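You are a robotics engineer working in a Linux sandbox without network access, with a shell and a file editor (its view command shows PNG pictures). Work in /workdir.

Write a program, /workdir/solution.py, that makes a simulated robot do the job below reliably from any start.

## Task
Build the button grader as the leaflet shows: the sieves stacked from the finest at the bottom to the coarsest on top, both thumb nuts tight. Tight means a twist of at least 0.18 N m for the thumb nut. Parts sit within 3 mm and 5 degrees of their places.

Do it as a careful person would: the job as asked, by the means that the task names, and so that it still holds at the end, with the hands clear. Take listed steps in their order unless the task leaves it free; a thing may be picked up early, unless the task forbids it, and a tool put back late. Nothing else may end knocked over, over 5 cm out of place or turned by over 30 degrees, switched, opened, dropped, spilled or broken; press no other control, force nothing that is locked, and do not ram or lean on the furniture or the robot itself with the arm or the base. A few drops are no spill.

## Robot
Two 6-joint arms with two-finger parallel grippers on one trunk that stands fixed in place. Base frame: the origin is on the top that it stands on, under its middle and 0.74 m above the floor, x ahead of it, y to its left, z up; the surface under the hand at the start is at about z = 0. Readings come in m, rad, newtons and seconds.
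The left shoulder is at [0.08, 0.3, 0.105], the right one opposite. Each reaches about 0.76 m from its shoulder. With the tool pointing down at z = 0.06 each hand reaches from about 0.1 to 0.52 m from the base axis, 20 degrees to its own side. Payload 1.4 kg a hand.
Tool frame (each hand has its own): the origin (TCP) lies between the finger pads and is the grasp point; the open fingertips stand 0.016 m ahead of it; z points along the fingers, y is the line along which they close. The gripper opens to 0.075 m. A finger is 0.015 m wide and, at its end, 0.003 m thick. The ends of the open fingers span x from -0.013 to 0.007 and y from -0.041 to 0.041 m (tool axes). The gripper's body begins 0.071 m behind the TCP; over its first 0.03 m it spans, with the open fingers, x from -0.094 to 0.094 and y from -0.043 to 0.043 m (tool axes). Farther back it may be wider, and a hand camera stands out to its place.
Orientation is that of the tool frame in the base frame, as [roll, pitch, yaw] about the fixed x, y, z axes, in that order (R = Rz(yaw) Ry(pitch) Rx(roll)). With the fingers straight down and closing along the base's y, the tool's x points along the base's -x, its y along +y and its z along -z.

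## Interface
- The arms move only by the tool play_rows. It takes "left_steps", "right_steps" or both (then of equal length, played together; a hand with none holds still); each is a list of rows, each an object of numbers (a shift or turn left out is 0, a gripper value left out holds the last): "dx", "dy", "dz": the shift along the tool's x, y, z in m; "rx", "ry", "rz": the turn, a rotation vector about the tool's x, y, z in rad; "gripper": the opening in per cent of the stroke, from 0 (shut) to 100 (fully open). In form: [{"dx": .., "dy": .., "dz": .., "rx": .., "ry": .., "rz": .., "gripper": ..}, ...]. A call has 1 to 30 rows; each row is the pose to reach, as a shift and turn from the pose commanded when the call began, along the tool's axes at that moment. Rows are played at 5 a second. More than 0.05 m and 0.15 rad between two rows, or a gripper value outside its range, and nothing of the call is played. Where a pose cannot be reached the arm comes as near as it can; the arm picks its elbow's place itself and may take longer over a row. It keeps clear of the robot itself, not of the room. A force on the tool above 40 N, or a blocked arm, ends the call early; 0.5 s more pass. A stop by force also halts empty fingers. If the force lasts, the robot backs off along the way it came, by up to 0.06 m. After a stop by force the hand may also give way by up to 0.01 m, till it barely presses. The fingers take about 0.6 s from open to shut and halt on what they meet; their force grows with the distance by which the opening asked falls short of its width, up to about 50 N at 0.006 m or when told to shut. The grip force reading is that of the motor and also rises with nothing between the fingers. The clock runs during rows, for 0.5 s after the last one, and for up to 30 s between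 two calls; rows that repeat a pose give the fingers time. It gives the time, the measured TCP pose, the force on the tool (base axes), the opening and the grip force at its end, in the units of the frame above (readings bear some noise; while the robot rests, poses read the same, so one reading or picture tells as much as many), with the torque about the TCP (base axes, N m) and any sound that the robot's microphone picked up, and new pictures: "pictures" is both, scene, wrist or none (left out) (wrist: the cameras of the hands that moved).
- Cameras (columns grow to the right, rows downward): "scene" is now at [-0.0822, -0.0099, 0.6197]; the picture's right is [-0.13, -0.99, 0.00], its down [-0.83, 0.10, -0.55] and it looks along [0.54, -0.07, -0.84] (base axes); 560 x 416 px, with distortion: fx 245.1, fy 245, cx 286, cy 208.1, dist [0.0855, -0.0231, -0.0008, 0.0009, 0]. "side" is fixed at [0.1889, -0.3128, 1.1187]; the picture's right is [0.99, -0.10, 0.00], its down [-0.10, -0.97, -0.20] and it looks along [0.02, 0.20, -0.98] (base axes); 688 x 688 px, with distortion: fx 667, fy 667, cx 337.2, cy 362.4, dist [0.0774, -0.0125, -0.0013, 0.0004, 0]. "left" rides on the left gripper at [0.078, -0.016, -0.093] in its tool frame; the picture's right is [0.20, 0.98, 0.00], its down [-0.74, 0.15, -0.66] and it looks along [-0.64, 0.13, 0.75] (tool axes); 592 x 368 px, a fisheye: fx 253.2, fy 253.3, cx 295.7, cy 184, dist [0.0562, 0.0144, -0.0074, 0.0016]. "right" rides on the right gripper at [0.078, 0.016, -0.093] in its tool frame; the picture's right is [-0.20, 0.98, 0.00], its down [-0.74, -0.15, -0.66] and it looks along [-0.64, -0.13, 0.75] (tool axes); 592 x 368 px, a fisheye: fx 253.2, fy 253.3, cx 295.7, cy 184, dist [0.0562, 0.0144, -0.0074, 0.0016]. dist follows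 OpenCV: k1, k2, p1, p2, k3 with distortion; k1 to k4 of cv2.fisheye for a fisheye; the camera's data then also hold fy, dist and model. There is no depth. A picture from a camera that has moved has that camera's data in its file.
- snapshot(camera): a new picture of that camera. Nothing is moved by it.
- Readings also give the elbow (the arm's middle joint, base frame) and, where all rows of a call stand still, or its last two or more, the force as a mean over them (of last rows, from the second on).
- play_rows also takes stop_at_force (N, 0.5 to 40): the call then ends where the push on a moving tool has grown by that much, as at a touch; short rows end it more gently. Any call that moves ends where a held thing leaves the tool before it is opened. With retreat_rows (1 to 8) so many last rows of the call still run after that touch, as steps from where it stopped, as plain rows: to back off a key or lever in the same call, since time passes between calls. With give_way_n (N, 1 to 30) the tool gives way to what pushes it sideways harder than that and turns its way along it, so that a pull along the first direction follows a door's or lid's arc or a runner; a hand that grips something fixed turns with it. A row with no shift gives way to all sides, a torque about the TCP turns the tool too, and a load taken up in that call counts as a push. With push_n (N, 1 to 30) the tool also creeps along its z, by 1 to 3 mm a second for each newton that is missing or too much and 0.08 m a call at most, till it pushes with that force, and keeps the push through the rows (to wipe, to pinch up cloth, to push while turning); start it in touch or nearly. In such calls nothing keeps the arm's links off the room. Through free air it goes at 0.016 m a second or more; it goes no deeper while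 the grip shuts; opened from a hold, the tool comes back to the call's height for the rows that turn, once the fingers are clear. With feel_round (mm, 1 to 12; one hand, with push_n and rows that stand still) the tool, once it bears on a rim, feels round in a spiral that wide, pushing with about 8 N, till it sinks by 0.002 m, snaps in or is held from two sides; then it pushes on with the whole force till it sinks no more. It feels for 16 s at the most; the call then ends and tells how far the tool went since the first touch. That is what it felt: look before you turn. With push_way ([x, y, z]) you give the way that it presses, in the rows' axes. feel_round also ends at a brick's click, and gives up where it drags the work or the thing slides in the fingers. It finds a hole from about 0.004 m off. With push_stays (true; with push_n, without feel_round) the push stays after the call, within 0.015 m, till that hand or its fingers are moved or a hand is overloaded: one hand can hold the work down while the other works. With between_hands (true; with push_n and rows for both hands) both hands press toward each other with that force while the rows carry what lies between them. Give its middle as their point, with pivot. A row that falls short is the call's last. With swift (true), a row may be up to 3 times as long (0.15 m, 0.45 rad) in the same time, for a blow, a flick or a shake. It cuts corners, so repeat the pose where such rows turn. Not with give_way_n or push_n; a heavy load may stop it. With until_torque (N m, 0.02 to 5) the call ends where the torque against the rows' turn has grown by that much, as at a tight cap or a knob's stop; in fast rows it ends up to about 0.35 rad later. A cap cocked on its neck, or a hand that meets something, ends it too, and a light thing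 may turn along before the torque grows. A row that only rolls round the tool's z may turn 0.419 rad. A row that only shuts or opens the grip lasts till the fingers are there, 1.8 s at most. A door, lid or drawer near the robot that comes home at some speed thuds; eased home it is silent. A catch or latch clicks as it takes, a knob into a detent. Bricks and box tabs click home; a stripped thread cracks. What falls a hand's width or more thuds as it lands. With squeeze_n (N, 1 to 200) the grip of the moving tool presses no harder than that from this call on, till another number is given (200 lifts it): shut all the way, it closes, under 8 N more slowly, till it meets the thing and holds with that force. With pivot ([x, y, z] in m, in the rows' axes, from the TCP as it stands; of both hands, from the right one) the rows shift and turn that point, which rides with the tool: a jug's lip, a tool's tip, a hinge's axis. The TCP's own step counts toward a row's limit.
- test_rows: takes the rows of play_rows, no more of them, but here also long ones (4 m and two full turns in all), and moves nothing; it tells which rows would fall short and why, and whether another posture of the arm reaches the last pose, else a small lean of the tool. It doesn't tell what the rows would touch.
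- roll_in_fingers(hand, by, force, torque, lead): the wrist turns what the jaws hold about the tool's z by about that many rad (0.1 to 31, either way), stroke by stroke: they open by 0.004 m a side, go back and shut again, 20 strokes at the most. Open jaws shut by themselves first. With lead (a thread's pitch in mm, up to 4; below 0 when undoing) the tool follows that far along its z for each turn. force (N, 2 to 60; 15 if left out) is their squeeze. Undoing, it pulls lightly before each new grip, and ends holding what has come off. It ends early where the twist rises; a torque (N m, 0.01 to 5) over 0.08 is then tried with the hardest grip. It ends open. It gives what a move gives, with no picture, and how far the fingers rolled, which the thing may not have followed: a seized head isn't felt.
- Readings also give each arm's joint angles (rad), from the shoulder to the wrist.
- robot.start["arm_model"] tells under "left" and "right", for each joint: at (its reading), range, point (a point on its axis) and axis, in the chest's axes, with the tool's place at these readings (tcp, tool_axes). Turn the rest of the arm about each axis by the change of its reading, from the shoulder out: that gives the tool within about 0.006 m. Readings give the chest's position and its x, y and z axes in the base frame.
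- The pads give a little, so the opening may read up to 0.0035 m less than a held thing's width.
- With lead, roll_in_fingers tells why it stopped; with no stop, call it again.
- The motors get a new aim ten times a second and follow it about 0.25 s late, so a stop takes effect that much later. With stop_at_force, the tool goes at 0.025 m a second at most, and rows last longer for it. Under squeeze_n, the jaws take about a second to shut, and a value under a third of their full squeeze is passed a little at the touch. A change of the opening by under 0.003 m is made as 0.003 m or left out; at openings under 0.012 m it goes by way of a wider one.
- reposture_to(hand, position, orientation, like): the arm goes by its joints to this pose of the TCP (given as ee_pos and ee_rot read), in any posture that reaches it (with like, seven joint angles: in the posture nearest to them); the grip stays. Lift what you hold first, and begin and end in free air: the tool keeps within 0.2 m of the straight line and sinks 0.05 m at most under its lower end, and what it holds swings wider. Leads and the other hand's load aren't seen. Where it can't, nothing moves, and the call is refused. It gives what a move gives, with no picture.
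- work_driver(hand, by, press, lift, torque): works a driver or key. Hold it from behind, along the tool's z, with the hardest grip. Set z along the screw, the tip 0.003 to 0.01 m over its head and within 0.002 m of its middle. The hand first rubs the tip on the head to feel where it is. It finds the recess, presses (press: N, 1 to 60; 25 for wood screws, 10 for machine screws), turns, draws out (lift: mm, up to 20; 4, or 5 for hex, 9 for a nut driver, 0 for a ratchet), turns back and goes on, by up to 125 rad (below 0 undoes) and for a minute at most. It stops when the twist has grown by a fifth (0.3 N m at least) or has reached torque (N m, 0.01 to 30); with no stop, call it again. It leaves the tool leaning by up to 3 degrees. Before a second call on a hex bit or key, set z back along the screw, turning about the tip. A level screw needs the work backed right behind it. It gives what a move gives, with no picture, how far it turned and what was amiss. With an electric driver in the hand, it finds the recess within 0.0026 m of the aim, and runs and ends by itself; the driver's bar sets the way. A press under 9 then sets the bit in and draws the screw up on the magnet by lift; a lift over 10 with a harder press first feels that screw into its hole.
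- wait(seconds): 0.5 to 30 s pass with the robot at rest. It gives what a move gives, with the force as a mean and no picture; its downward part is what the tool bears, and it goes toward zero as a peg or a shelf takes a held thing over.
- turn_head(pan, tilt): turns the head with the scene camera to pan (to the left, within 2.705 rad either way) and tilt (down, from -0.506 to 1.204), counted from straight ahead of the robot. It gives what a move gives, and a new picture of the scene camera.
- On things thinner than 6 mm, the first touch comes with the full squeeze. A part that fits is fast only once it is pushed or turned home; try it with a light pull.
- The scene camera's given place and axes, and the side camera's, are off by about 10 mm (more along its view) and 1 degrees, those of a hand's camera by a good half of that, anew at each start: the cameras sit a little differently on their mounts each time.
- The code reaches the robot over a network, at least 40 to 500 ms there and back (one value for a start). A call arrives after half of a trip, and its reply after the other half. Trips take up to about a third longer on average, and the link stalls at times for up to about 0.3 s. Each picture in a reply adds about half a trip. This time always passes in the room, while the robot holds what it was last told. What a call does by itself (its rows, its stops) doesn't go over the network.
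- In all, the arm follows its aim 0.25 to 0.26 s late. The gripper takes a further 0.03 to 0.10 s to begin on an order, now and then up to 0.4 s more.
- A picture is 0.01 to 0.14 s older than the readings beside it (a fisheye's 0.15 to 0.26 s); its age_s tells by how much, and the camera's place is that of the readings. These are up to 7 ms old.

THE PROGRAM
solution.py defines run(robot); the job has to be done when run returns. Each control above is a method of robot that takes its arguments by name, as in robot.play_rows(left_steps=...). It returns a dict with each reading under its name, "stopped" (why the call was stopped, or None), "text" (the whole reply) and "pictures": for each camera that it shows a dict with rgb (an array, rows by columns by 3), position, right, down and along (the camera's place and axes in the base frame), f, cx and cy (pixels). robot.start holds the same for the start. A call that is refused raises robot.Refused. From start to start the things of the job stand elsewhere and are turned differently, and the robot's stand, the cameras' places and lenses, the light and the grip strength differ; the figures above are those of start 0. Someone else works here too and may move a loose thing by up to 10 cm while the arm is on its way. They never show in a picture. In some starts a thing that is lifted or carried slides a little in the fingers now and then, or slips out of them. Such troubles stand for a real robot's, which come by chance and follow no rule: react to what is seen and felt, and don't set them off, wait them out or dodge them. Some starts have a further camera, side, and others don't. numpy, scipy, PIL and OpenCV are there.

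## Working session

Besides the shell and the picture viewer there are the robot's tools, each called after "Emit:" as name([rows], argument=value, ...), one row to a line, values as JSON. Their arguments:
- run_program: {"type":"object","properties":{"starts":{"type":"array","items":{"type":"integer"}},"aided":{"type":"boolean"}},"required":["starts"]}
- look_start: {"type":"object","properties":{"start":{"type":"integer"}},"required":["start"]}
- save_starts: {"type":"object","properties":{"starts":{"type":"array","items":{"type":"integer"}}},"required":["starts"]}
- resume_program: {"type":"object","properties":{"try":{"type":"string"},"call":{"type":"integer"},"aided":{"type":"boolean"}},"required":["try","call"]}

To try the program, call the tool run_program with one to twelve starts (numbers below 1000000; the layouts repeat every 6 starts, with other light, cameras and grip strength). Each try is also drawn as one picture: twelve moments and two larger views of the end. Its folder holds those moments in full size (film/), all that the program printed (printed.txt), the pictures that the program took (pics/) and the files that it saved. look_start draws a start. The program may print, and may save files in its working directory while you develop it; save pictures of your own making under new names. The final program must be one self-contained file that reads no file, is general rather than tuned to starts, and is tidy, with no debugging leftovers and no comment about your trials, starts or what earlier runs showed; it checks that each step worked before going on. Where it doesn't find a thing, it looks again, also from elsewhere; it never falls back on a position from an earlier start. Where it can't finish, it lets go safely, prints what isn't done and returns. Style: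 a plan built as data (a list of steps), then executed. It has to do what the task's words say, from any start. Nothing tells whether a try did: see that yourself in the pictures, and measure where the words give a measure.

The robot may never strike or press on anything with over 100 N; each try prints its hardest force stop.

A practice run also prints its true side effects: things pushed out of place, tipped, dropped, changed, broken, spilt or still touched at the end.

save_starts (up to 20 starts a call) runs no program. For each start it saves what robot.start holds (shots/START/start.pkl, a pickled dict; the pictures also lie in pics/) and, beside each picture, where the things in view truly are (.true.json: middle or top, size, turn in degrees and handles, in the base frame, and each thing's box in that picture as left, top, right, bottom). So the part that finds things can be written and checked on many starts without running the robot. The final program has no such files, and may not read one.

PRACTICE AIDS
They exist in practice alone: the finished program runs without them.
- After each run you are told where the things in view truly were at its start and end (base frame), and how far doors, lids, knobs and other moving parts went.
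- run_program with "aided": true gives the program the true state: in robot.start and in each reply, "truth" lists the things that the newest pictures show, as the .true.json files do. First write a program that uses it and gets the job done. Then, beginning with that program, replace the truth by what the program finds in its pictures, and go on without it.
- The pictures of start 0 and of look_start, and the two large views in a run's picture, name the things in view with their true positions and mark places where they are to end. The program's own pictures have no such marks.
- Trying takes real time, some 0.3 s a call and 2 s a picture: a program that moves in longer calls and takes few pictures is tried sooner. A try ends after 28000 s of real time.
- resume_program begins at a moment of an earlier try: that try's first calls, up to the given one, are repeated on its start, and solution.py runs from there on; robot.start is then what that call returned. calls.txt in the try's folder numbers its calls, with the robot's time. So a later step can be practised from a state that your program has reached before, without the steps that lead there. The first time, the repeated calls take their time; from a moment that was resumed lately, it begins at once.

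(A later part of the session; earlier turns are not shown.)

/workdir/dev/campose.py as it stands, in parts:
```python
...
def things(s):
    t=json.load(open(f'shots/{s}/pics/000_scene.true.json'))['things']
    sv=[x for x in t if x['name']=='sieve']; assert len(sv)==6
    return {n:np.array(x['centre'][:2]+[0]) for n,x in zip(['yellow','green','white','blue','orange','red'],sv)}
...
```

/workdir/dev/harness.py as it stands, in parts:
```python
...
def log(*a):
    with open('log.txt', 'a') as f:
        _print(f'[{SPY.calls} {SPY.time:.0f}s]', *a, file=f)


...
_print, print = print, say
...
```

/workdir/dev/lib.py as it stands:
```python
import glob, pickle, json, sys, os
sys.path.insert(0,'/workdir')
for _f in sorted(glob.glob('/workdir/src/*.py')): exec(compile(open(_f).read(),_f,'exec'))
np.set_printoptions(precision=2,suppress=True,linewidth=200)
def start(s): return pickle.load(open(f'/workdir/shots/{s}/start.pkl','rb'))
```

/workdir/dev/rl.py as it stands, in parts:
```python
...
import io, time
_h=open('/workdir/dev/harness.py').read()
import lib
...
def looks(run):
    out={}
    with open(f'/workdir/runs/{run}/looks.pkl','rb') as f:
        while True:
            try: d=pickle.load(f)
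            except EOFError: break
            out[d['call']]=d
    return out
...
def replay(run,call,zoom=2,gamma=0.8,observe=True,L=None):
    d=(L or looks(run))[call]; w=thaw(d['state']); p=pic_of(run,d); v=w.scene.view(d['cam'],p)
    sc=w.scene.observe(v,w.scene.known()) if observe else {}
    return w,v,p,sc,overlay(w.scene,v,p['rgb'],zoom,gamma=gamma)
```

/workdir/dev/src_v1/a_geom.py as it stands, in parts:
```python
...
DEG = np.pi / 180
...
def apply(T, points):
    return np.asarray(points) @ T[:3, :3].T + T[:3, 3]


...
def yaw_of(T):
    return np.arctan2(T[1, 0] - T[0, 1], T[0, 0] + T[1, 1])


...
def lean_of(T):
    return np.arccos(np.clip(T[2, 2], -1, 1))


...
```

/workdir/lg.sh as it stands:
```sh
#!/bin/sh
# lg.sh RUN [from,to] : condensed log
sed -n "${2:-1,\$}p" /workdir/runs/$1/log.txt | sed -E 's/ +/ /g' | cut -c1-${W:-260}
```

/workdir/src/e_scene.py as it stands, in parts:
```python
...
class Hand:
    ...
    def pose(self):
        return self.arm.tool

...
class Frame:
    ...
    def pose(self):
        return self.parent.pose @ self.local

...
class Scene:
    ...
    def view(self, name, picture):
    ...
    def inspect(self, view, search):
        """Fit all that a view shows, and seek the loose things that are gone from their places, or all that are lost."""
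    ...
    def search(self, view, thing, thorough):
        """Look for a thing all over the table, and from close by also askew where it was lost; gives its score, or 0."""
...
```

Emit:
run_program(starts=[36,46,48,49,50,51,52,53,54,55,56,57], aided=true)

```text
start 36: the program ran to its end; ended at 1769 s after 932 calls; force stops 0; side effects: none; picture: runs/033_start36/film.png
truly, at the start (base frame, m): grader base middle [0.27, -0.057, 0.118], turned -90.0 degrees; catch pan middle [0.182, -0.241, 0.013], turned -84.0 degrees; sieve middle [0.368, 0.26, 0.015], turned -117.0 degrees; sieve middle [0.212, -0.414, 0.015], turned -89.0 degrees; sieve middle [0.233, 0.13, 0.015], turned -99.0 degrees; sieve middle [0.381, -0.248, 0.015], turned -93.0 degrees; sieve middle [0.214, 0.289, 0.015], turned -74.0 degrees; sieve middle [0.368, 0.13, 0.015], turned -72.0 degrees; grader lid middle [0.383, -0.391, 0.014], turned -82.0 degrees; clamp bar middle [0.41, -0.058, 0.007], turned -95.0 degrees; rubber washer middle [0.391, 0.391, 0.005], turned -82.0 degrees; rubber washer middle [0.48, -0.417, 0.005], turned -75.0 degrees; thumb nut middle [0.273, 0.393, 0.009], turned -114.0 degrees; thumb nut middle [0.231, -0.505, 0.009], turned -110.0 degrees; leaflet middle [0.569, 0.242, 0.133], turned -88.0 degrees
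truly, at the end (base frame, m): grader base middle [0.269, -0.057, 0.118], turned -89.0 degrees; catch pan middle [0.268, -0.057, 0.022], turned -26.0 degrees; sieve middle [0.268, -0.057, 0.044], turned -159.0 degrees; sieve middle [0.268, -0.057, 0.068], turned 15.0 degrees; sieve middle [0.269, -0.057, 0.092], turned -112.0 degrees; sieve middle [0.269, -0.057, 0.116], turned -48.0 degrees; sieve middle [0.269, -0.057, 0.14], turned -161.0 degrees; sieve middle [0.268, -0.057, 0.164], turned -102.0 degrees; grader lid middle [0.268, -0.057, 0.187], turned -22.0 degrees; clamp bar middle [0.268, -0.057, 0.21], turned -89.0 degrees; rubber washer middle [0.268, 0.03, 0.221], turned 178.0 degrees; rubber washer middle [0.271, -0.142, 0.221], turned 17.0 degrees; thumb nut middle [0.268, 0.029, 0.235], turned 130.0 degrees; thumb nut middle [0.27, -0.143, 0.235], turned -20.0 degrees; leaflet middle [0.569, 0.242, 0.133], turned -88.0 degrees
truly, parts that move: light switch rocker turns from -7 (shut) to 7 (open) degrees: 7 at the start, 7 to 7 on the way, 7 at the end
[500] Trying to start the left nut: the left nut is no longer where it was.
[932] The grader is built.
[932] END t=1769 pics=220 cpu=172 real=6435

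start 46: the program ran to its end; ended at 1688 s after 928 calls; force stops 0; side effects: none; picture: runs/033_start46/film.png
truly, at the start (base frame, m): grader base middle [0.327, 0.084, 0.118], turned -82.0 degrees; catch pan middle [0.145, 0.019, 0.013], turned -97.0 degrees; sieve middle [0.418, 0.41, 0.015], turned -117.0 degrees; sieve middle [0.171, -0.245, 0.015], turned -90.0 degrees; sieve middle [0.281, 0.279, 0.015], turned -88.0 degrees; sieve middle [0.49, -0.094, 0.015], turned -74.0 degrees; sieve middle [0.199, 0.406, 0.015], turned -82.0 degrees; sieve middle [0.418, 0.28, 0.015], turned -72.0 degrees; grader lid middle [0.427, -0.231, 0.014], turned -98.0 degrees; clamp bar middle [0.453, 0.088, 0.007], turned -92.0 degrees; rubber washer middle [0.361, 0.558, 0.005], turned -116.0 degrees; rubber washer middle [0.325, -0.284, 0.005], turned -111.0 degrees; thumb nut middle [0.263, 0.511, 0.009], turned -121.0 degrees; thumb nut middle [0.245, -0.355, 0.009], turned -121.0 degrees; leaflet middle [0.615, 0.366, 0.133], turned -94.0 degrees
truly, at the end (base frame, m): grader base middle [0.327, 0.084, 0.118], turned -82.0 degrees; catch pan middle [0.327, 0.085, 0.022], turned -70.0 degrees; sieve middle [0.326, 0.084, 0.044], turned 150.0 degrees; sieve middle [0.326, 0.084, 0.068], turned -23.0 degrees; sieve middle [0.326, 0.085, 0.092], turned -77.0 degrees; sieve middle [0.326, 0.085, 0.116], turned -38.0 degrees; sieve middle [0.326, 0.085, 0.14], turned 169.0 degrees; sieve middle [0.326, 0.085, 0.164], turned -107.0 degrees; grader lid middle [0.326, 0.085, 0.187], turned -61.0 degrees; clamp bar middle [0.327, 0.083, 0.21], turned -83.0 degrees; rubber washer middle [0.316, 0.169, 0.221], turned 126.0 degrees; rubber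 washer middle [0.339, -0.001, 0.221], turned -23.0 degrees; thumb nut middle [0.316, 0.17, 0.235], turned -171.0 degrees; thumb nut middle [0.339, -0.001, 0.235], turned -21.0 degrees; leaflet middle [0.615, 0.366, 0.133], turned -94.0 degrees
truly, parts that move: light switch rocker turns from -7 (shut) to 7 (open) degrees: 7 at the start, 7 to 7 on the way, 7 at the end
[928] The grader is built.
[928] END t=1688 pics=216 cpu=157 real=6140

start 48: the program ran to its end; ended at 786 s after 387 calls; force stops 0; side effects: none; picture: runs/033_start48/film.png
truly, at the start (base frame, m): grader base middle [0.27, -0.057, 0.118], turned -90.0 degrees; catch pan middle [0.182, -0.241, 0.013], turned -84.0 degrees; sieve middle [0.368, 0.26, 0.015], turned -117.0 degrees; sieve middle [0.212, -0.414, 0.015], turned -89.0 degrees; sieve middle [0.233, 0.13, 0.015], turned -99.0 degrees; sieve middle [0.381, -0.248, 0.015], turned -93.0 degrees; sieve middle [0.214, 0.289, 0.015], turned -74.0 degrees; sieve middle [0.368, 0.13, 0.015], turned -72.0 degrees; grader lid middle [0.383, -0.391, 0.014], turned -82.0 degrees; clamp bar middle [0.41, -0.058, 0.007], turned -95.0 degrees; rubber washer middle [0.391, 0.391, 0.005], turned -82.0 degrees; rubber washer middle [0.48, -0.417, 0.005], turned -75.0 degrees; thumb nut middle [0.273, 0.393, 0.009], turned -114.0 degrees; thumb nut middle [0.231, -0.505, 0.009], turned -110.0 degrees; leaflet middle [0.569, 0.242, 0.133], turned -88.0 degrees
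truly, at the end (base frame, m): 
truly, parts that move: light switch rocker turns from -7 (shut) to 7 (open) degrees: 7 at the start, 7 to 7 on the way, 7 at the end
[351] Trying to put the bar over the studs: the left arm was stopped: stopped in row 7 (left hand): the held thing left the tool; the commanded pose is now the measured one.
[355] Trying to put the bar over the studs: no hand can bring the bar to its place.
[362] Trying to put the bar over the studs: no hand can bring the bar to its place.
[365] Trying to put the bar over the studs: no hand can bring the bar to its place.
[374] Trying to put the bar over the studs: no hand can bring the bar to its place.
[378] Trying to put the bar over the studs: no hand can bring the bar to its place.
[386] Trying to put the bar over the studs: no hand can bring the bar to its place.
[387] Not done: put the bar over the studs; put the left washer on; put the right washer on; start the left nut; start the right nut; tighten the left nut; tighten the right nut; take the hands clear.
[387] END t=786 pics=97 cpu=90 real=1893

start 49: the program ran to its end; ended at 1719 s after 930 calls; force stops 0; side effects: none; picture: runs/033_start49/film.png
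truly, at the start (base frame, m): grader base middle [0.246, -0.065, 0.118], turned -96.0 degrees; catch pan middle [0.212, -0.249, 0.013], turned -85.0 degrees; sieve middle [0.369, 0.258, 0.015], turned -111.0 degrees; sieve middle [0.223, -0.397, 0.015], turned -115.0 degrees; sieve middle [0.206, 0.129, 0.015], turned -90.0 degrees; sieve middle [0.407, -0.262, 0.015], turned -88.0 degrees; sieve middle [0.216, 0.269, 0.015], turned -89.0 degrees; sieve middle [0.368, 0.13, 0.015], turned -72.0 degrees; grader lid middle [0.366, -0.397, 0.014], turned -89.0 degrees; clamp bar middle [0.409, -0.083, 0.007], turned -96.0 degrees; rubber washer middle [0.369, 0.392, 0.005], turned -63.0 degrees; rubber washer middle [0.317, -0.476, 0.005], turned -95.0 degrees; thumb nut middle [0.28, 0.367, 0.009], turned -84.0 degrees; thumb nut middle [0.195, -0.517, 0.009], turned -121.0 degrees; leaflet middle [0.554, 0.213, 0.133], turned -90.0 degrees
truly, at the end (base frame, m): grader base middle [0.246, -0.065, 0.118], turned -96.0 degrees; catch pan middle [0.246, -0.065, 0.022], turned -46.0 degrees; sieve middle [0.246, -0.065, 0.044], turned -146.0 degrees; sieve middle [0.245, -0.065, 0.068], turned -6.0 degrees; sieve middle [0.246, -0.064, 0.092], turned -112.0 degrees; sieve middle [0.246, -0.064, 0.116], turned -54.0 degrees; sieve middle [0.247, -0.064, 0.14], turned -155.0 degrees; sieve middle [0.247, -0.064, 0.164], turned -91.0 degrees; grader lid middle [0.247, -0.063, 0.187], turned -7.0 degrees; clamp bar middle [0.246, -0.065, 0.21], turned -96.0 degrees; rubber washer middle [0.256, 0.02, 0.221], turned -167.0 degrees; rubber washer middle [0.237, -0.151, 0.221], turned -3.0 degrees; thumb nut middle [0.256, 0.02, 0.235], turned -137.0 degrees; thumb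 nut middle [0.237, -0.15, 0.235], turned -8.0 degrees; leaflet middle [0.554, 0.213, 0.133], turned -90.0 degrees
truly, parts that move: light switch rocker turns from -7 (shut) to 7 (open) degrees: 7 at the start, 7 to 7 on the way, 7 at the end
[283] Trying to put the lid on: the lid is no longer where it was.
[478] Trying to start the left nut: the left nut is no longer seen in the fingers.
[930] The grader is built.
[930] END t=1719 pics=212 cpu=163 real=6575

start 50: the program ran to its end; ended at 1904 s after 972 calls; force stops 0; side effects: none; picture: runs/033_start50/film.png
truly, at the start (base frame, m): grader base middle [0.281, -0.058, 0.118], turned -89.0 degrees; catch pan middle [0.191, -0.259, 0.013], turned -67.0 degrees; sieve middle [0.368, 0.26, 0.015], turned -117.0 degrees; sieve middle [0.21, -0.407, 0.015], turned -95.0 degrees; sieve middle [0.217, 0.121, 0.015], turned -95.0 degrees; sieve middle [0.413, -0.253, 0.015], turned -77.0 degrees; sieve middle [0.18, 0.249, 0.015], turned -80.0 degrees; sieve middle [0.368, 0.13, 0.015], turned -72.0 degrees; grader lid middle [0.394, -0.392, 0.014], turned -94.0 degrees; clamp bar middle [0.446, -0.055, 0.007], turned -77.0 degrees; rubber washer middle [0.346, 0.388, 0.005], turned -84.0 degrees; rubber washer middle [0.492, -0.457, 0.005], turned -102.0 degrees; thumb nut middle [0.248, 0.367, 0.009], turned -75.0 degrees; thumb nut middle [0.304, -0.5, 0.009], turned -120.0 degrees; leaflet middle [0.576, 0.311, 0.133], turned -90.0 degrees
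truly, at the end (base frame, m): grader base middle [0.28, -0.058, 0.118], turned -89.0 degrees; catch pan middle [0.279, -0.058, 0.022], turned -11.0 degrees; sieve middle [0.279, -0.058, 0.044], turned -163.0 degrees; sieve middle [0.279, -0.058, 0.068], turned 8.0 degrees; sieve middle [0.279, -0.057, 0.092], turned -94.0 degrees; sieve middle [0.279, -0.058, 0.116], turned -34.0 degrees; sieve middle [0.28, -0.058, 0.14], turned -140.0 degrees; sieve middle [0.28, -0.058, 0.164], turned -100.0 degrees; grader lid middle [0.281, -0.058, 0.187], turned -35.0 degrees; clamp bar middle [0.279, -0.058, 0.209], turned -89.0 degrees; rubber washer middle [0.277, 0.028, 0.221], turned -179.0 degrees; rubber washer middle [0.282, -0.144, 0.221], turned -45.0 degrees; thumb nut middle [0.277, 0.028, 0.235], turned -147.0 degrees; thumb nut middle [0.282, -0.144, 0.235], turned -36.0 degrees; leaflet middle [0.576, 0.311, 0.133], turned -90.0 degrees
truly, parts that move: light switch rocker turns from -7 (shut) to 7 (open) degrees: 7 at the start, 7 to 7 on the way, 7 at the end
[142] Trying to stack the green sieve: the green sieve does not sit right.
[451] Trying to put the right washer on: the right washer is no longer where it was.
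[972] The grader is built.
[972] END t=1904 pics=229 cpu=180 real=6988

start 51: the program ran to its end; ended at 2059 s after 928 calls; force stops 0; side effects: none; picture: runs/033_start51/film.png
truly, at the start (base frame, m): grader base middle [0.235, -0.069, 0.118], turned -93.0 degrees; catch pan middle [0.207, -0.255, 0.013], turned -96.0 degrees; sieve middle [0.368, 0.26, 0.015], turned -117.0 degrees; sieve middle [0.21, -0.388, 0.015], turned -101.0 degrees; sieve middle [0.233, 0.13, 0.015], turned -99.0 degrees; sieve middle [0.505, -0.119, 0.015], turned -107.0 degrees; sieve middle [0.219, 0.296, 0.015], turned -76.0 degrees; sieve middle [0.373, 0.131, 0.015], turned -76.0 degrees; grader lid middle [0.37, -0.364, 0.014], turned -63.0 degrees; clamp bar middle [0.383, -0.15, 0.007], turned -91.0 degrees; rubber washer middle [0.383, 0.36, 0.005], turned -91.0 degrees; rubber washer middle [0.523, -0.388, 0.005], turned -124.0 degrees; thumb nut middle [0.326, 0.399, 0.009], turned -83.0 degrees; thumb nut middle [0.2, -0.483, 0.009], turned -76.0 degrees; leaflet middle [0.556, 0.263, 0.133], turned -90.0 degrees
truly, at the end (base frame, m): grader base middle [0.234, -0.069, 0.118], turned -93.0 degrees; catch pan middle [0.234, -0.069, 0.022], turned -57.0 degrees; sieve middle [0.233, -0.069, 0.044], turned -164.0 degrees; sieve middle [0.233, -0.07, 0.068], turned -2.0 degrees; sieve middle [0.232, -0.069, 0.092], turned -103.0 degrees; sieve middle [0.233, -0.07, 0.116], turned -84.0 degrees; sieve middle [0.233, -0.069, 0.14], turned -155.0 degrees; sieve middle [0.233, -0.069, 0.164], turned -106.0 degrees; grader lid middle [0.234, -0.069, 0.187], turned 6.0 degrees; clamp bar middle [0.233, -0.07, 0.209], turned -93.0 degrees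; rubber washer middle [0.239, 0.017, 0.221], turned -166.0 degrees; rubber washer middle [0.23, -0.155, 0.221], turned -40.0 degrees; thumb nut middle [0.239, 0.017, 0.235], turned -151.0 degrees; thumb nut middle [0.229, -0.155, 0.235], turned 52.0 degrees; leaflet middle [0.556, 0.263, 0.133], turned -90.0 degrees
truly, parts that move: light switch rocker turns from -7 (shut) to 7 (open) degrees: 7 at the start, 7 to 7 on the way, 7 at the end
[928] The grader is built.
[928] END t=2059 pics=206 cpu=160 real=7477

start 52: the program ran to its end; ended at 1753 s after 987 calls; force stops 0; side effects: none; picture: runs/033_start52/film.png
truly, at the start (base frame, m): grader base middle [0.327, 0.084, 0.118], turned -82.0 degrees; catch pan middle [0.145, 0.019, 0.013], turned -97.0 degrees; sieve middle [0.418, 0.41, 0.015], turned -117.0 degrees; sieve middle [0.171, -0.245, 0.015], turned -90.0 degrees; sieve middle [0.281, 0.279, 0.015], turned -88.0 degrees; sieve middle [0.49, -0.094, 0.015], turned -74.0 degrees; sieve middle [0.199, 0.406, 0.015], turned -82.0 degrees; sieve middle [0.418, 0.28, 0.015], turned -72.0 degrees; grader lid middle [0.427, -0.231, 0.014], turned -98.0 degrees; clamp bar middle [0.453, 0.088, 0.007], turned -92.0 degrees; rubber washer middle [0.361, 0.558, 0.005], turned -116.0 degrees; rubber washer middle [0.325, -0.284, 0.005], turned -111.0 degrees; thumb nut middle [0.263, 0.511, 0.009], turned -121.0 degrees; thumb nut middle [0.245, -0.355, 0.009], turned -121.0 degrees; leaflet middle [0.615, 0.366, 0.133], turned -94.0 degrees
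truly, at the end (base frame, m): grader base middle [0.327, 0.084, 0.118], turned -82.0 degrees; catch pan middle [0.327, 0.085, 0.022], turned -70.0 degrees; sieve middle [0.326, 0.085, 0.044], turned 149.0 degrees; sieve middle [0.326, 0.085, 0.068], turned -25.0 degrees; sieve middle [0.327, 0.086, 0.092], turned -77.0 degrees; sieve middle [0.327, 0.086, 0.116], turned -38.0 degrees; sieve middle [0.328, 0.087, 0.14], turned 168.0 degrees; sieve middle [0.328, 0.087, 0.164], turned -108.0 degrees; grader lid middle [0.328, 0.087, 0.187], turned -45.0 degrees; clamp bar middle [0.327, 0.083, 0.21], turned -82.0 degrees; rubber washer middle [0.316, 0.168, 0.221], turned 128.0 degrees; rubber washer middle [0.339, -0.002, 0.221], turned -23.0 degrees; thumb nut middle [0.316, 0.169, 0.235], turned -171.0 degrees; thumb nut middle [0.339, -0.001, 0.235], turned -19.0 degrees; leaflet middle [0.615, 0.366, 0.133], turned -94.0 degrees
truly, parts that move: light switch rocker turns from -7 (shut) to 7 (open) degrees: 7 at the start, 7 to 7 on the way, 7 at the end
[987] The grader is built.
[987] END t=1753 pics=236 cpu=177 real=6735

start 53: the program ran to its end; ended at 2058 s after 1041 calls; force stops 0; side effects: none; picture: runs/033_start53/film.png
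truly, at the start (base frame, m): grader base middle [0.282, -0.072, 0.118], turned -91.0 degrees; catch pan middle [0.248, -0.253, 0.013], turned -96.0 degrees; sieve middle [0.368, 0.26, 0.015], turned -117.0 degrees; sieve middle [0.212, -0.4, 0.015], turned -100.0 degrees; sieve middle [0.228, 0.121, 0.015], turned -87.0 degrees; sieve middle [0.426, -0.24, 0.015], turned -75.0 degrees; sieve middle [0.224, 0.295, 0.015], turned -91.0 degrees; sieve middle [0.368, 0.13, 0.015], turned -72.0 degrees; grader lid middle [0.398, -0.384, 0.014], turned -72.0 degrees; clamp bar middle [0.398, -0.06, 0.007], turned -90.0 degrees; rubber washer middle [0.345, 0.406, 0.005], turned -60.0 degrees; rubber washer middle [0.394, -0.494, 0.005], turned -129.0 degrees; thumb nut middle [0.28, 0.383, 0.009], turned -71.0 degrees; thumb nut middle [0.315, -0.502, 0.009], turned -75.0 degrees; leaflet middle [0.548, 0.197, 0.133], turned -90.0 degrees
truly, at the end (base frame, m): grader base middle [0.282, -0.072, 0.118], turned -91.0 degrees; catch pan middle [0.282, -0.072, 0.022], turned 24.0 degrees; sieve middle [0.281, -0.072, 0.044], turned -147.0 degrees; sieve middle [0.281, -0.072, 0.068], turned 0.0 degrees; sieve middle [0.281, -0.072, 0.092], turned -89.0 degrees; sieve middle [0.281, -0.072, 0.116], turned -49.0 degrees; sieve middle [0.282, -0.072, 0.14], turned -167.0 degrees; sieve middle [0.282, -0.072, 0.164], turned -99.0 degrees; grader lid middle [0.283, -0.072, 0.187], turned -14.0 degrees; clamp bar middle [0.282, -0.072, 0.209], turned -91.0 degrees; rubber washer middle [0.284, 0.013, 0.221], turned -155.0 degrees; rubber washer middle [0.281, -0.158, 0.221], turned -41.0 degrees; thumb nut middle [0.284, 0.014, 0.235], turned -133.0 degrees; thumb nut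 middle [0.281, -0.158, 0.235], turned 12.0 degrees; leaflet middle [0.548, 0.197, 0.133], turned -90.0 degrees
truly, parts that move: light switch rocker turns from -7 (shut) to 7 (open) degrees: 7 at the start, 7 to 7 on the way, 7 at the end
[45] Trying to set the pan into the ring: the pan is no longer where it was.
[62] Trying to set the pan into the ring: the fingers missed the pan.
[1041] The grader is built.
[1041] END t=2058 pics=258 cpu=190 real=7573

start 54: the program ran to its end; ended at 1915 s after 878 calls; force stops 0; side effects: none; picture: runs/033_start54/film.png
truly, at the start (base frame, m): grader base middle [0.27, -0.057, 0.118], turned -90.0 degrees; catch pan middle [0.182, -0.241, 0.013], turned -84.0 degrees; sieve middle [0.368, 0.26, 0.015], turned -117.0 degrees; sieve middle [0.212, -0.414, 0.015], turned -89.0 degrees; sieve middle [0.233, 0.13, 0.015], turned -99.0 degrees; sieve middle [0.381, -0.248, 0.015], turned -93.0 degrees; sieve middle [0.214, 0.289, 0.015], turned -74.0 degrees; sieve middle [0.368, 0.13, 0.015], turned -72.0 degrees; grader lid middle [0.383, -0.391, 0.014], turned -82.0 degrees; clamp bar middle [0.41, -0.058, 0.007], turned -95.0 degrees; rubber washer middle [0.391, 0.391, 0.005], turned -82.0 degrees; rubber washer middle [0.48, -0.417, 0.005], turned -75.0 degrees; thumb nut middle [0.273, 0.393, 0.009], turned -114.0 degrees; thumb nut middle [0.231, -0.505, 0.009], turned -110.0 degrees; leaflet middle [0.569, 0.242, 0.133], turned -88.0 degrees
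truly, at the end (base frame, m): grader base middle [0.269, -0.057, 0.118], turned -90.0 degrees; catch pan middle [0.269, -0.057, 0.022], turned -26.0 degrees; sieve middle [0.269, -0.057, 0.044], turned -157.0 degrees; sieve middle [0.269, -0.056, 0.068], turned 16.0 degrees; sieve middle [0.269, -0.056, 0.092], turned -113.0 degrees; sieve middle [0.269, -0.056, 0.116], turned -49.0 degrees; sieve middle [0.27, -0.056, 0.14], turned -147.0 degrees; sieve middle [0.269, -0.056, 0.164], turned -113.0 degrees; grader lid middle [0.27, -0.057, 0.187], turned -21.0 degrees; clamp bar middle [0.27, -0.057, 0.21], turned -90.0 degrees; rubber washer middle [0.269, 0.029, 0.221], turned -179.0 degrees; rubber washer middle [0.27, -0.143, 0.221], turned 15.0 degrees; thumb nut middle [0.269, 0.029, 0.235], turned 158.0 degrees; thumb nut middle [0.27, -0.143, 0.235], turned -19.0 degrees; leaflet middle [0.569, 0.242, 0.133], turned -88.0 degrees
truly, parts that move: light switch rocker turns from -7 (shut) to 7 (open) degrees: 7 at the start, 7 to 7 on the way, 7 at the end
[878] The grader is built.
[878] END t=1915 pics=203 cpu=163 real=6720

start 55: the program ran to its end; ended at 1689 s after 890 calls; force stops 0; side effects: none; picture: runs/033_start55/film.png
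truly, at the start (base frame, m): grader base middle [0.246, -0.065, 0.118], turned -96.0 degrees; catch pan middle [0.212, -0.249, 0.013], turned -85.0 degrees; sieve middle [0.369, 0.258, 0.015], turned -111.0 degrees; sieve middle [0.223, -0.397, 0.015], turned -115.0 degrees; sieve middle [0.206, 0.129, 0.015], turned -90.0 degrees; sieve middle [0.407, -0.262, 0.015], turned -88.0 degrees; sieve middle [0.216, 0.269, 0.015], turned -89.0 degrees; sieve middle [0.368, 0.13, 0.015], turned -72.0 degrees; grader lid middle [0.366, -0.397, 0.014], turned -89.0 degrees; clamp bar middle [0.409, -0.083, 0.007], turned -96.0 degrees; rubber washer middle [0.369, 0.392, 0.005], turned -63.0 degrees; rubber washer middle [0.317, -0.476, 0.005], turned -95.0 degrees; thumb nut middle [0.28, 0.367, 0.009], turned -84.0 degrees; thumb nut middle [0.195, -0.517, 0.009], turned -121.0 degrees; leaflet middle [0.554, 0.213, 0.133], turned -90.0 degrees
truly, at the end (base frame, m): grader base middle [0.246, -0.065, 0.118], turned -96.0 degrees; catch pan middle [0.246, -0.064, 0.022], turned -45.0 degrees; sieve middle [0.246, -0.064, 0.044], turned -144.0 degrees; sieve middle [0.245, -0.063, 0.068], turned -4.0 degrees; sieve middle [0.245, -0.064, 0.092], turned -109.0 degrees; sieve middle [0.245, -0.064, 0.116], turned -52.0 degrees; sieve middle [0.246, -0.064, 0.14], turned -155.0 degrees; sieve middle [0.246, -0.064, 0.164], turned -91.0 degrees; grader lid middle [0.247, -0.064, 0.187], turned -22.0 degrees; clamp bar middle [0.246, -0.065, 0.21], turned -96.0 degrees; rubber washer middle [0.256, 0.02, 0.221], turned -159.0 degrees; rubber washer middle [0.237, -0.151, 0.221], turned -4.0 degrees; thumb nut middle [0.256, 0.021, 0.235], turned -146.0 degrees; thumb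 nut middle [0.237, -0.15, 0.235], turned -7.0 degrees; leaflet middle [0.554, 0.213, 0.133], turned -90.0 degrees
truly, parts that move: light switch rocker turns from -7 (shut) to 7 (open) degrees: 7 at the start, 7 to 7 on the way, 7 at the end
[890] The grader is built.
[890] END t=1689 pics=206 cpu=163 real=6516

start 56: the program ran to its end; ended at 1768 s after 887 calls; force stops 0; side effects: none; picture: runs/033_start56/film.png
truly, at the start (base frame, m): grader base middle [0.281, -0.058, 0.118], turned -89.0 degrees; catch pan middle [0.191, -0.259, 0.013], turned -67.0 degrees; sieve middle [0.368, 0.26, 0.015], turned -117.0 degrees; sieve middle [0.21, -0.407, 0.015], turned -95.0 degrees; sieve middle [0.217, 0.121, 0.015], turned -95.0 degrees; sieve middle [0.413, -0.253, 0.015], turned -77.0 degrees; sieve middle [0.18, 0.249, 0.015], turned -80.0 degrees; sieve middle [0.368, 0.13, 0.015], turned -72.0 degrees; grader lid middle [0.394, -0.392, 0.014], turned -94.0 degrees; clamp bar middle [0.446, -0.055, 0.007], turned -77.0 degrees; rubber washer middle [0.346, 0.388, 0.005], turned -84.0 degrees; rubber washer middle [0.492, -0.457, 0.005], turned -102.0 degrees; thumb nut middle [0.248, 0.367, 0.009], turned -75.0 degrees; thumb nut middle [0.304, -0.5, 0.009], turned -120.0 degrees; leaflet middle [0.576, 0.311, 0.133], turned -90.0 degrees
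truly, at the end (base frame, m): grader base middle [0.28, -0.058, 0.118], turned -89.0 degrees; catch pan middle [0.28, -0.057, 0.022], turned -11.0 degrees; sieve middle [0.28, -0.056, 0.044], turned -160.0 degrees; sieve middle [0.279, -0.056, 0.068], turned 9.0 degrees; sieve middle [0.279, -0.056, 0.092], turned -108.0 degrees; sieve middle [0.28, -0.057, 0.116], turned -33.0 degrees; sieve middle [0.28, -0.056, 0.14], turned -140.0 degrees; sieve middle [0.281, -0.056, 0.164], turned -99.0 degrees; grader lid middle [0.281, -0.056, 0.187], turned -34.0 degrees; clamp bar middle [0.281, -0.058, 0.21], turned -89.0 degrees; rubber washer middle [0.28, 0.028, 0.221], turned 179.0 degrees; rubber washer middle [0.281, -0.144, 0.221], turned -41.0 degrees; thumb nut middle [0.279, 0.028, 0.235], turned -168.0 degrees; thumb nut middle [0.281, -0.144, 0.235], turned -26.0 degrees; leaflet middle [0.576, 0.311, 0.133], turned -90.0 degrees
truly, parts that move: light switch rocker turns from -7 (shut) to 7 (open) degrees: 7 at the start, 7 to 7 on the way, 7 at the end
[887] The grader is built.
[887] END t=1768 pics=207 cpu=169 real=6474

start 57: the program ran to its end; ended at 1777 s after 897 calls; force stops 0; side effects: none; picture: runs/033_start57/film.png
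truly, at the start (base frame, m): grader base middle [0.235, -0.069, 0.118], turned -93.0 degrees; catch pan middle [0.207, -0.255, 0.013], turned -96.0 degrees; sieve middle [0.368, 0.26, 0.015], turned -117.0 degrees; sieve middle [0.21, -0.388, 0.015], turned -101.0 degrees; sieve middle [0.233, 0.13, 0.015], turned -99.0 degrees; sieve middle [0.505, -0.119, 0.015], turned -107.0 degrees; sieve middle [0.219, 0.296, 0.015], turned -76.0 degrees; sieve middle [0.373, 0.131, 0.015], turned -76.0 degrees; grader lid middle [0.37, -0.364, 0.014], turned -63.0 degrees; clamp bar middle [0.383, -0.15, 0.007], turned -91.0 degrees; rubber washer middle [0.383, 0.36, 0.005], turned -91.0 degrees; rubber washer middle [0.523, -0.388, 0.005], turned -124.0 degrees; thumb nut middle [0.326, 0.399, 0.009], turned -83.0 degrees; thumb nut middle [0.2, -0.483, 0.009], turned -76.0 degrees; leaflet middle [0.556, 0.263, 0.133], turned -90.0 degrees
truly, at the end (base frame, m): grader base middle [0.235, -0.069, 0.118], turned -93.0 degrees; catch pan middle [0.235, -0.069, 0.022], turned -55.0 degrees; sieve middle [0.234, -0.069, 0.044], turned -162.0 degrees; sieve middle [0.234, -0.07, 0.068], turned 14.0 degrees; sieve middle [0.233, -0.07, 0.092], turned -101.0 degrees; sieve middle [0.234, -0.069, 0.116], turned -85.0 degrees; sieve middle [0.234, -0.069, 0.14], turned -153.0 degrees; sieve middle [0.234, -0.069, 0.164], turned -123.0 degrees; grader lid middle [0.235, -0.068, 0.187], turned 6.0 degrees; clamp bar middle [0.234, -0.069, 0.209], turned -93.0 degrees; rubber washer middle [0.239, 0.017, 0.221], turned -179.0 degrees; rubber washer middle [0.23, -0.155, 0.221], turned -34.0 degrees; thumb nut middle [0.24, 0.017, 0.235], turned -152.0 degrees; thumb nut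 middle [0.231, -0.155, 0.235], turned 51.0 degrees; leaflet middle [0.556, 0.263, 0.133], turned -90.0 degrees
truly, parts that move: light switch rocker turns from -7 (shut) to 7 (open) degrees: 7 at the start, 7 to 7 on the way, 7 at the end
[77] Trying to stack the yellow sieve: the yellow sieve is no longer where it was.
[897] The grader is built.
[897] END t=1777 pics=210 cpu=159 real=6577
```

```bash
cd /workdir; for r in runs/033_start*; do echo -n "${r#runs/033_start}: "; grep -h " started \| slid" $r/log.txt | sed -E 's/.*started \[ *([^ ]+) +([^ ]+) +([^ ]+).*/(\1 \2 \3)/' | tr '\n' ' '; python3 - $r <<'EOF'
import re,sys
cur=None;out=[]
for l in open(sys.argv[1]+'/log.txt'):
    if 'STEP 16' in l or 'STEP 17' in l: cur=[]; out.append(cur)
    m=re.search(r'turned (\S+) (\S+) \[.*\] (\S+) (\S+)$',l)
    if m and cur is not None: cur.append(m.groups())
print(' || '.join(f'{len(c)} '+' '.join(f'{a}:{b}' for a,b,h,d in c if a not in('25','None')) for c in out))
EOF
done; W=170 ./lg.sh 033_start48 | awk -F'[][ ]' '$2>=335 && $2<=366'
```

```text
36: (-0.1 1.6 -0.7) (1.2 -0.7 -1.8) 25 33:0.48 33:0.44 || 29 33:0.42 37:0.42 41:0.6 41:0.63
46: (0.7 0.1 -1.7) (0.4 -0.2 -1.4) 26 33:0.47 33:0.58 || 25 33:0.6 33:0.45
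48: 
49: (0.0 -0.3 -1.2) (0.9 -0.6 -1.5) 26 33:0.37 37:0.5 37:0.49 || 29 33:0.53 33:0.56
50: (0.3 0.0 -1.5) (1.5 -0.9 -1.4) 25 33:0.51 33:0.48 || 31 33:0.4 37:0.3 41:0.36 45:0.42 45:0.39 49:0.53
51: (0.1 0.3 -2.1) (1.2 -0.6 -1.4) 25 33:0.57 33:0.59 || 29 33:0.56 33:0.52
52: (0.2 -0.1 -0.1) (1.6 -0.6 -2.7) 25 33:0.6 33:0.67 || 24 33:0.63 33:0.52
53: (0.2 -0.4 -1.6) (-1.1 0.2 -0.9) 28 33:0.31 37:0.42 41:0.46 41:0.44 || 27 33:0.32 37:0.49 37:0.41 41:0.43
54: (-0.3 1.0 -1.0) (0.6 -0.2 -1.9) 25 33:0.55 33:0.49 || 26 33:0.45 33:0.51
55: (0.4 1.2 -1.5) (0.2 -0.4 -1.5) 25 33:0.37 37:0.46 37:0.47 || 29 33:0.46 33:0.56
56: (-0.1 0.6 -1.7) (0.5 -0.1 -0.9) 25 33:0.51 33:0.46 || 27 33:0.43 33:0.39 37:0.43
57: (0.3 0.2 -2.1) (0.9 -0.5 -1.1) 24 33:0.56 33:0.52 || 28 33:0.51 33:0.49
[335 627s] STEP 11 put the bar over the studs t=627 pics=84 cpu=66 real=1561
[335 627s] chose 4.33 left 140.0 [-28.1 0.0 17.4 0.0 0.0 0.0]
[339 640s] look left base:0.85 bar:1.00 | base [0.6 0.1 0.4] tilt 0.1/0 yaw 0.9; bar [ 1.4 2.4 -0.2] tilt 0.0/0 yaw 0.9;
[342 644s] look left base:0.63 bar:0.97 right washer:0.29 | base [ 0.6 -0.1 0.4] tilt 0.1/0 yaw 0.9; bar [ 1.9 4.0 -0.2] tilt 0.0/0 yaw 1.1;
[345 649s] look left base:0.55 bar:0.94 right washer:0.10 | base [0.7 0.0 0.4] tilt 0.1/0 yaw 0.9; bar [ 1.5 3.9 -0.2] tilt 0.0/0 yaw 1.2;
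[350 658s] look left base:0.80 yellow sieve:0.56 bar:0.86 | bar [ 1.3 3.3 -0.1] tilt 0.5/1 yaw 0.5; base [0.6 0.1 0.4] tilt 0.1/0 yaw 0.9;
[351 662s] STOPPED stopped in row 7 (left hand): the held thing left the tool; the commanded pose is now the measured one
[351 662s] Trying to put the bar over the studs: the left arm was stopped: stopped in row 7 (left hand): the held thing left the tool; the commanded pose is now the measu
[355 674s] look right base:0.79 red sieve:0.47 bar:0.97 | base -; bar -;
[355 674s] Trying to put the bar over the studs: no hand can bring the bar to its place.
[358 680s] look right bar:0.00 | base -;
[362 694s] look left base:0.70 yellow sieve:0.52 bar:0.75 | base -; bar -;
[362 694s] Trying to put the bar over the studs: no hand can bring the bar to its place.
[365 703s] look left base:0.87 blue sieve:0.56 bar:0.97 | base -; bar -;
[365 703s] Trying to put the bar over the studs: no hand can bring the bar to its place.
```

```bash
cd /workdir && sed -n 1,30p dev/sh.py && python3 dev/sh.py 033_start48 350 355 362 365 && cat > /tmp/q.py <<'EOF'
import sys; sys.path.insert(0,'/workdir/dev')
from rl import *
L=looks('033_start48')
for c in (355,362,365,374,386):
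    c=min(k for k in L if k>=c); w,v,p,sc,im=replay('033_start48',c,L=L,observe=False)
    v=w.scene.view(L[c]['cam'],p); w.scene.inspect(v,True); b=w.things['bar']
    print(c,b.known,np.round(b.pose[:3,3],3),round(lean_of(b.pose)/DEG,1),round(yaw_of(b.pose)/DEG), np.round(apply(b.pose,[[-.104,0,0],[.104,0,0]]),3).tolist(), len(L[c]['truth']))
print(w.base.pose[:3,3],{n:np.round(t.pose[:3,3],3).tolist() for n,t in w.things.items() if t.parent is Ground})
EOF
python3 /tmp/q.py
```

```text
from rl import *
run=sys.argv[1]; L=looks(run); ims=[]
z=float(os.environ.get('Z',1.6))
for c in map(int,sys.argv[2:]):
    w,v,p,sc,im=replay(run,c,zoom=z,L=L); cv2.putText(im,str(c),(10,30),0,1,(0,255,255),2); ims.append(im)
    held=[a.held for a in w.arms.values() if a.held]
    print(c,{t.name:round(s,2) for t,s in sc.items()})
    for t in L[c]['truth']:
        if any(norm(np.array(t['centre'])-h.pose[:3,3])<0.03 for h in held): print('   ',t['name'],t['centre'],t['tilt'],t['foot_top_z'],'est',held[0].pose[:3,3]*1000)
mont(ims,int(os.environ.get('C',2)),1.0,'/workdir/view/m.png')
350 {'base': np.float64(0.8), 'yellow sieve': np.float64(0.56), 'green sieve': np.float64(0.97), 'white sieve': np.float64(0.96), 'blue sieve': np.float64(0.86), 'bar': np.float64(0.86), 'right nut': np.float64(1.0)}
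    clamp bar [0.408, -0.057, 0.063] 1 [0.056, 0.07] est [409.1 -53.9  56.0]
355 {'base': np.float64(0.79), 'red sieve': np.float64(0.47), 'lid': np.float64(0.8), 'right washer': np.float64(1.0)}
362 {'base': np.float64(0.53), 'yellow sieve': np.float64(0.54), 'right washer': np.float64(0.75)}
365 {'base': np.float64(0.87), 'yellow sieve': np.float64(0.76), 'green sieve': np.float64(0.66), 'white sieve': np.float64(0.61), 'blue sieve': np.float64(0.56)}
355 True [ 0.4 -0.1  0.0] 0.0 91 [[0.364, -0.156, 0.0], [0.362, 0.052, -0.0]] 0
362 True [ 0.4  0.0 -0.0] 0.0 90 [[0.363, -0.104, -0.0], [0.361, 0.104, -0.0]] 0
365 True [ 0.4 -0.1 -0.0] 0.0 91 [[0.364, -0.157, -0.0], [0.361, 0.051, 0.0]] 0
374 True [ 0.4 -0.0  0.0] 0.0 91 [[0.364, -0.104, -0.0], [0.362, 0.104, 0.0]] 0
386 True [ 0.4 -0.0  0.0] 0.0 91 [[0.365, -0.106, 0.0], [0.361, 0.102, -0.0]] 0
[ 0.3 -0.1  0.0] {'base': [0.27, -0.057, 0.0], 'bar': [0.363, -0.002, 0.0], 'left nut': [0.27, 0.393, -0.0], 'right nut': [0.236, -0.505, -0.0], 'left washer': [0.388, 0.391, 0.0], 'right washer': [0.484, -0.412, -0.0]}
```

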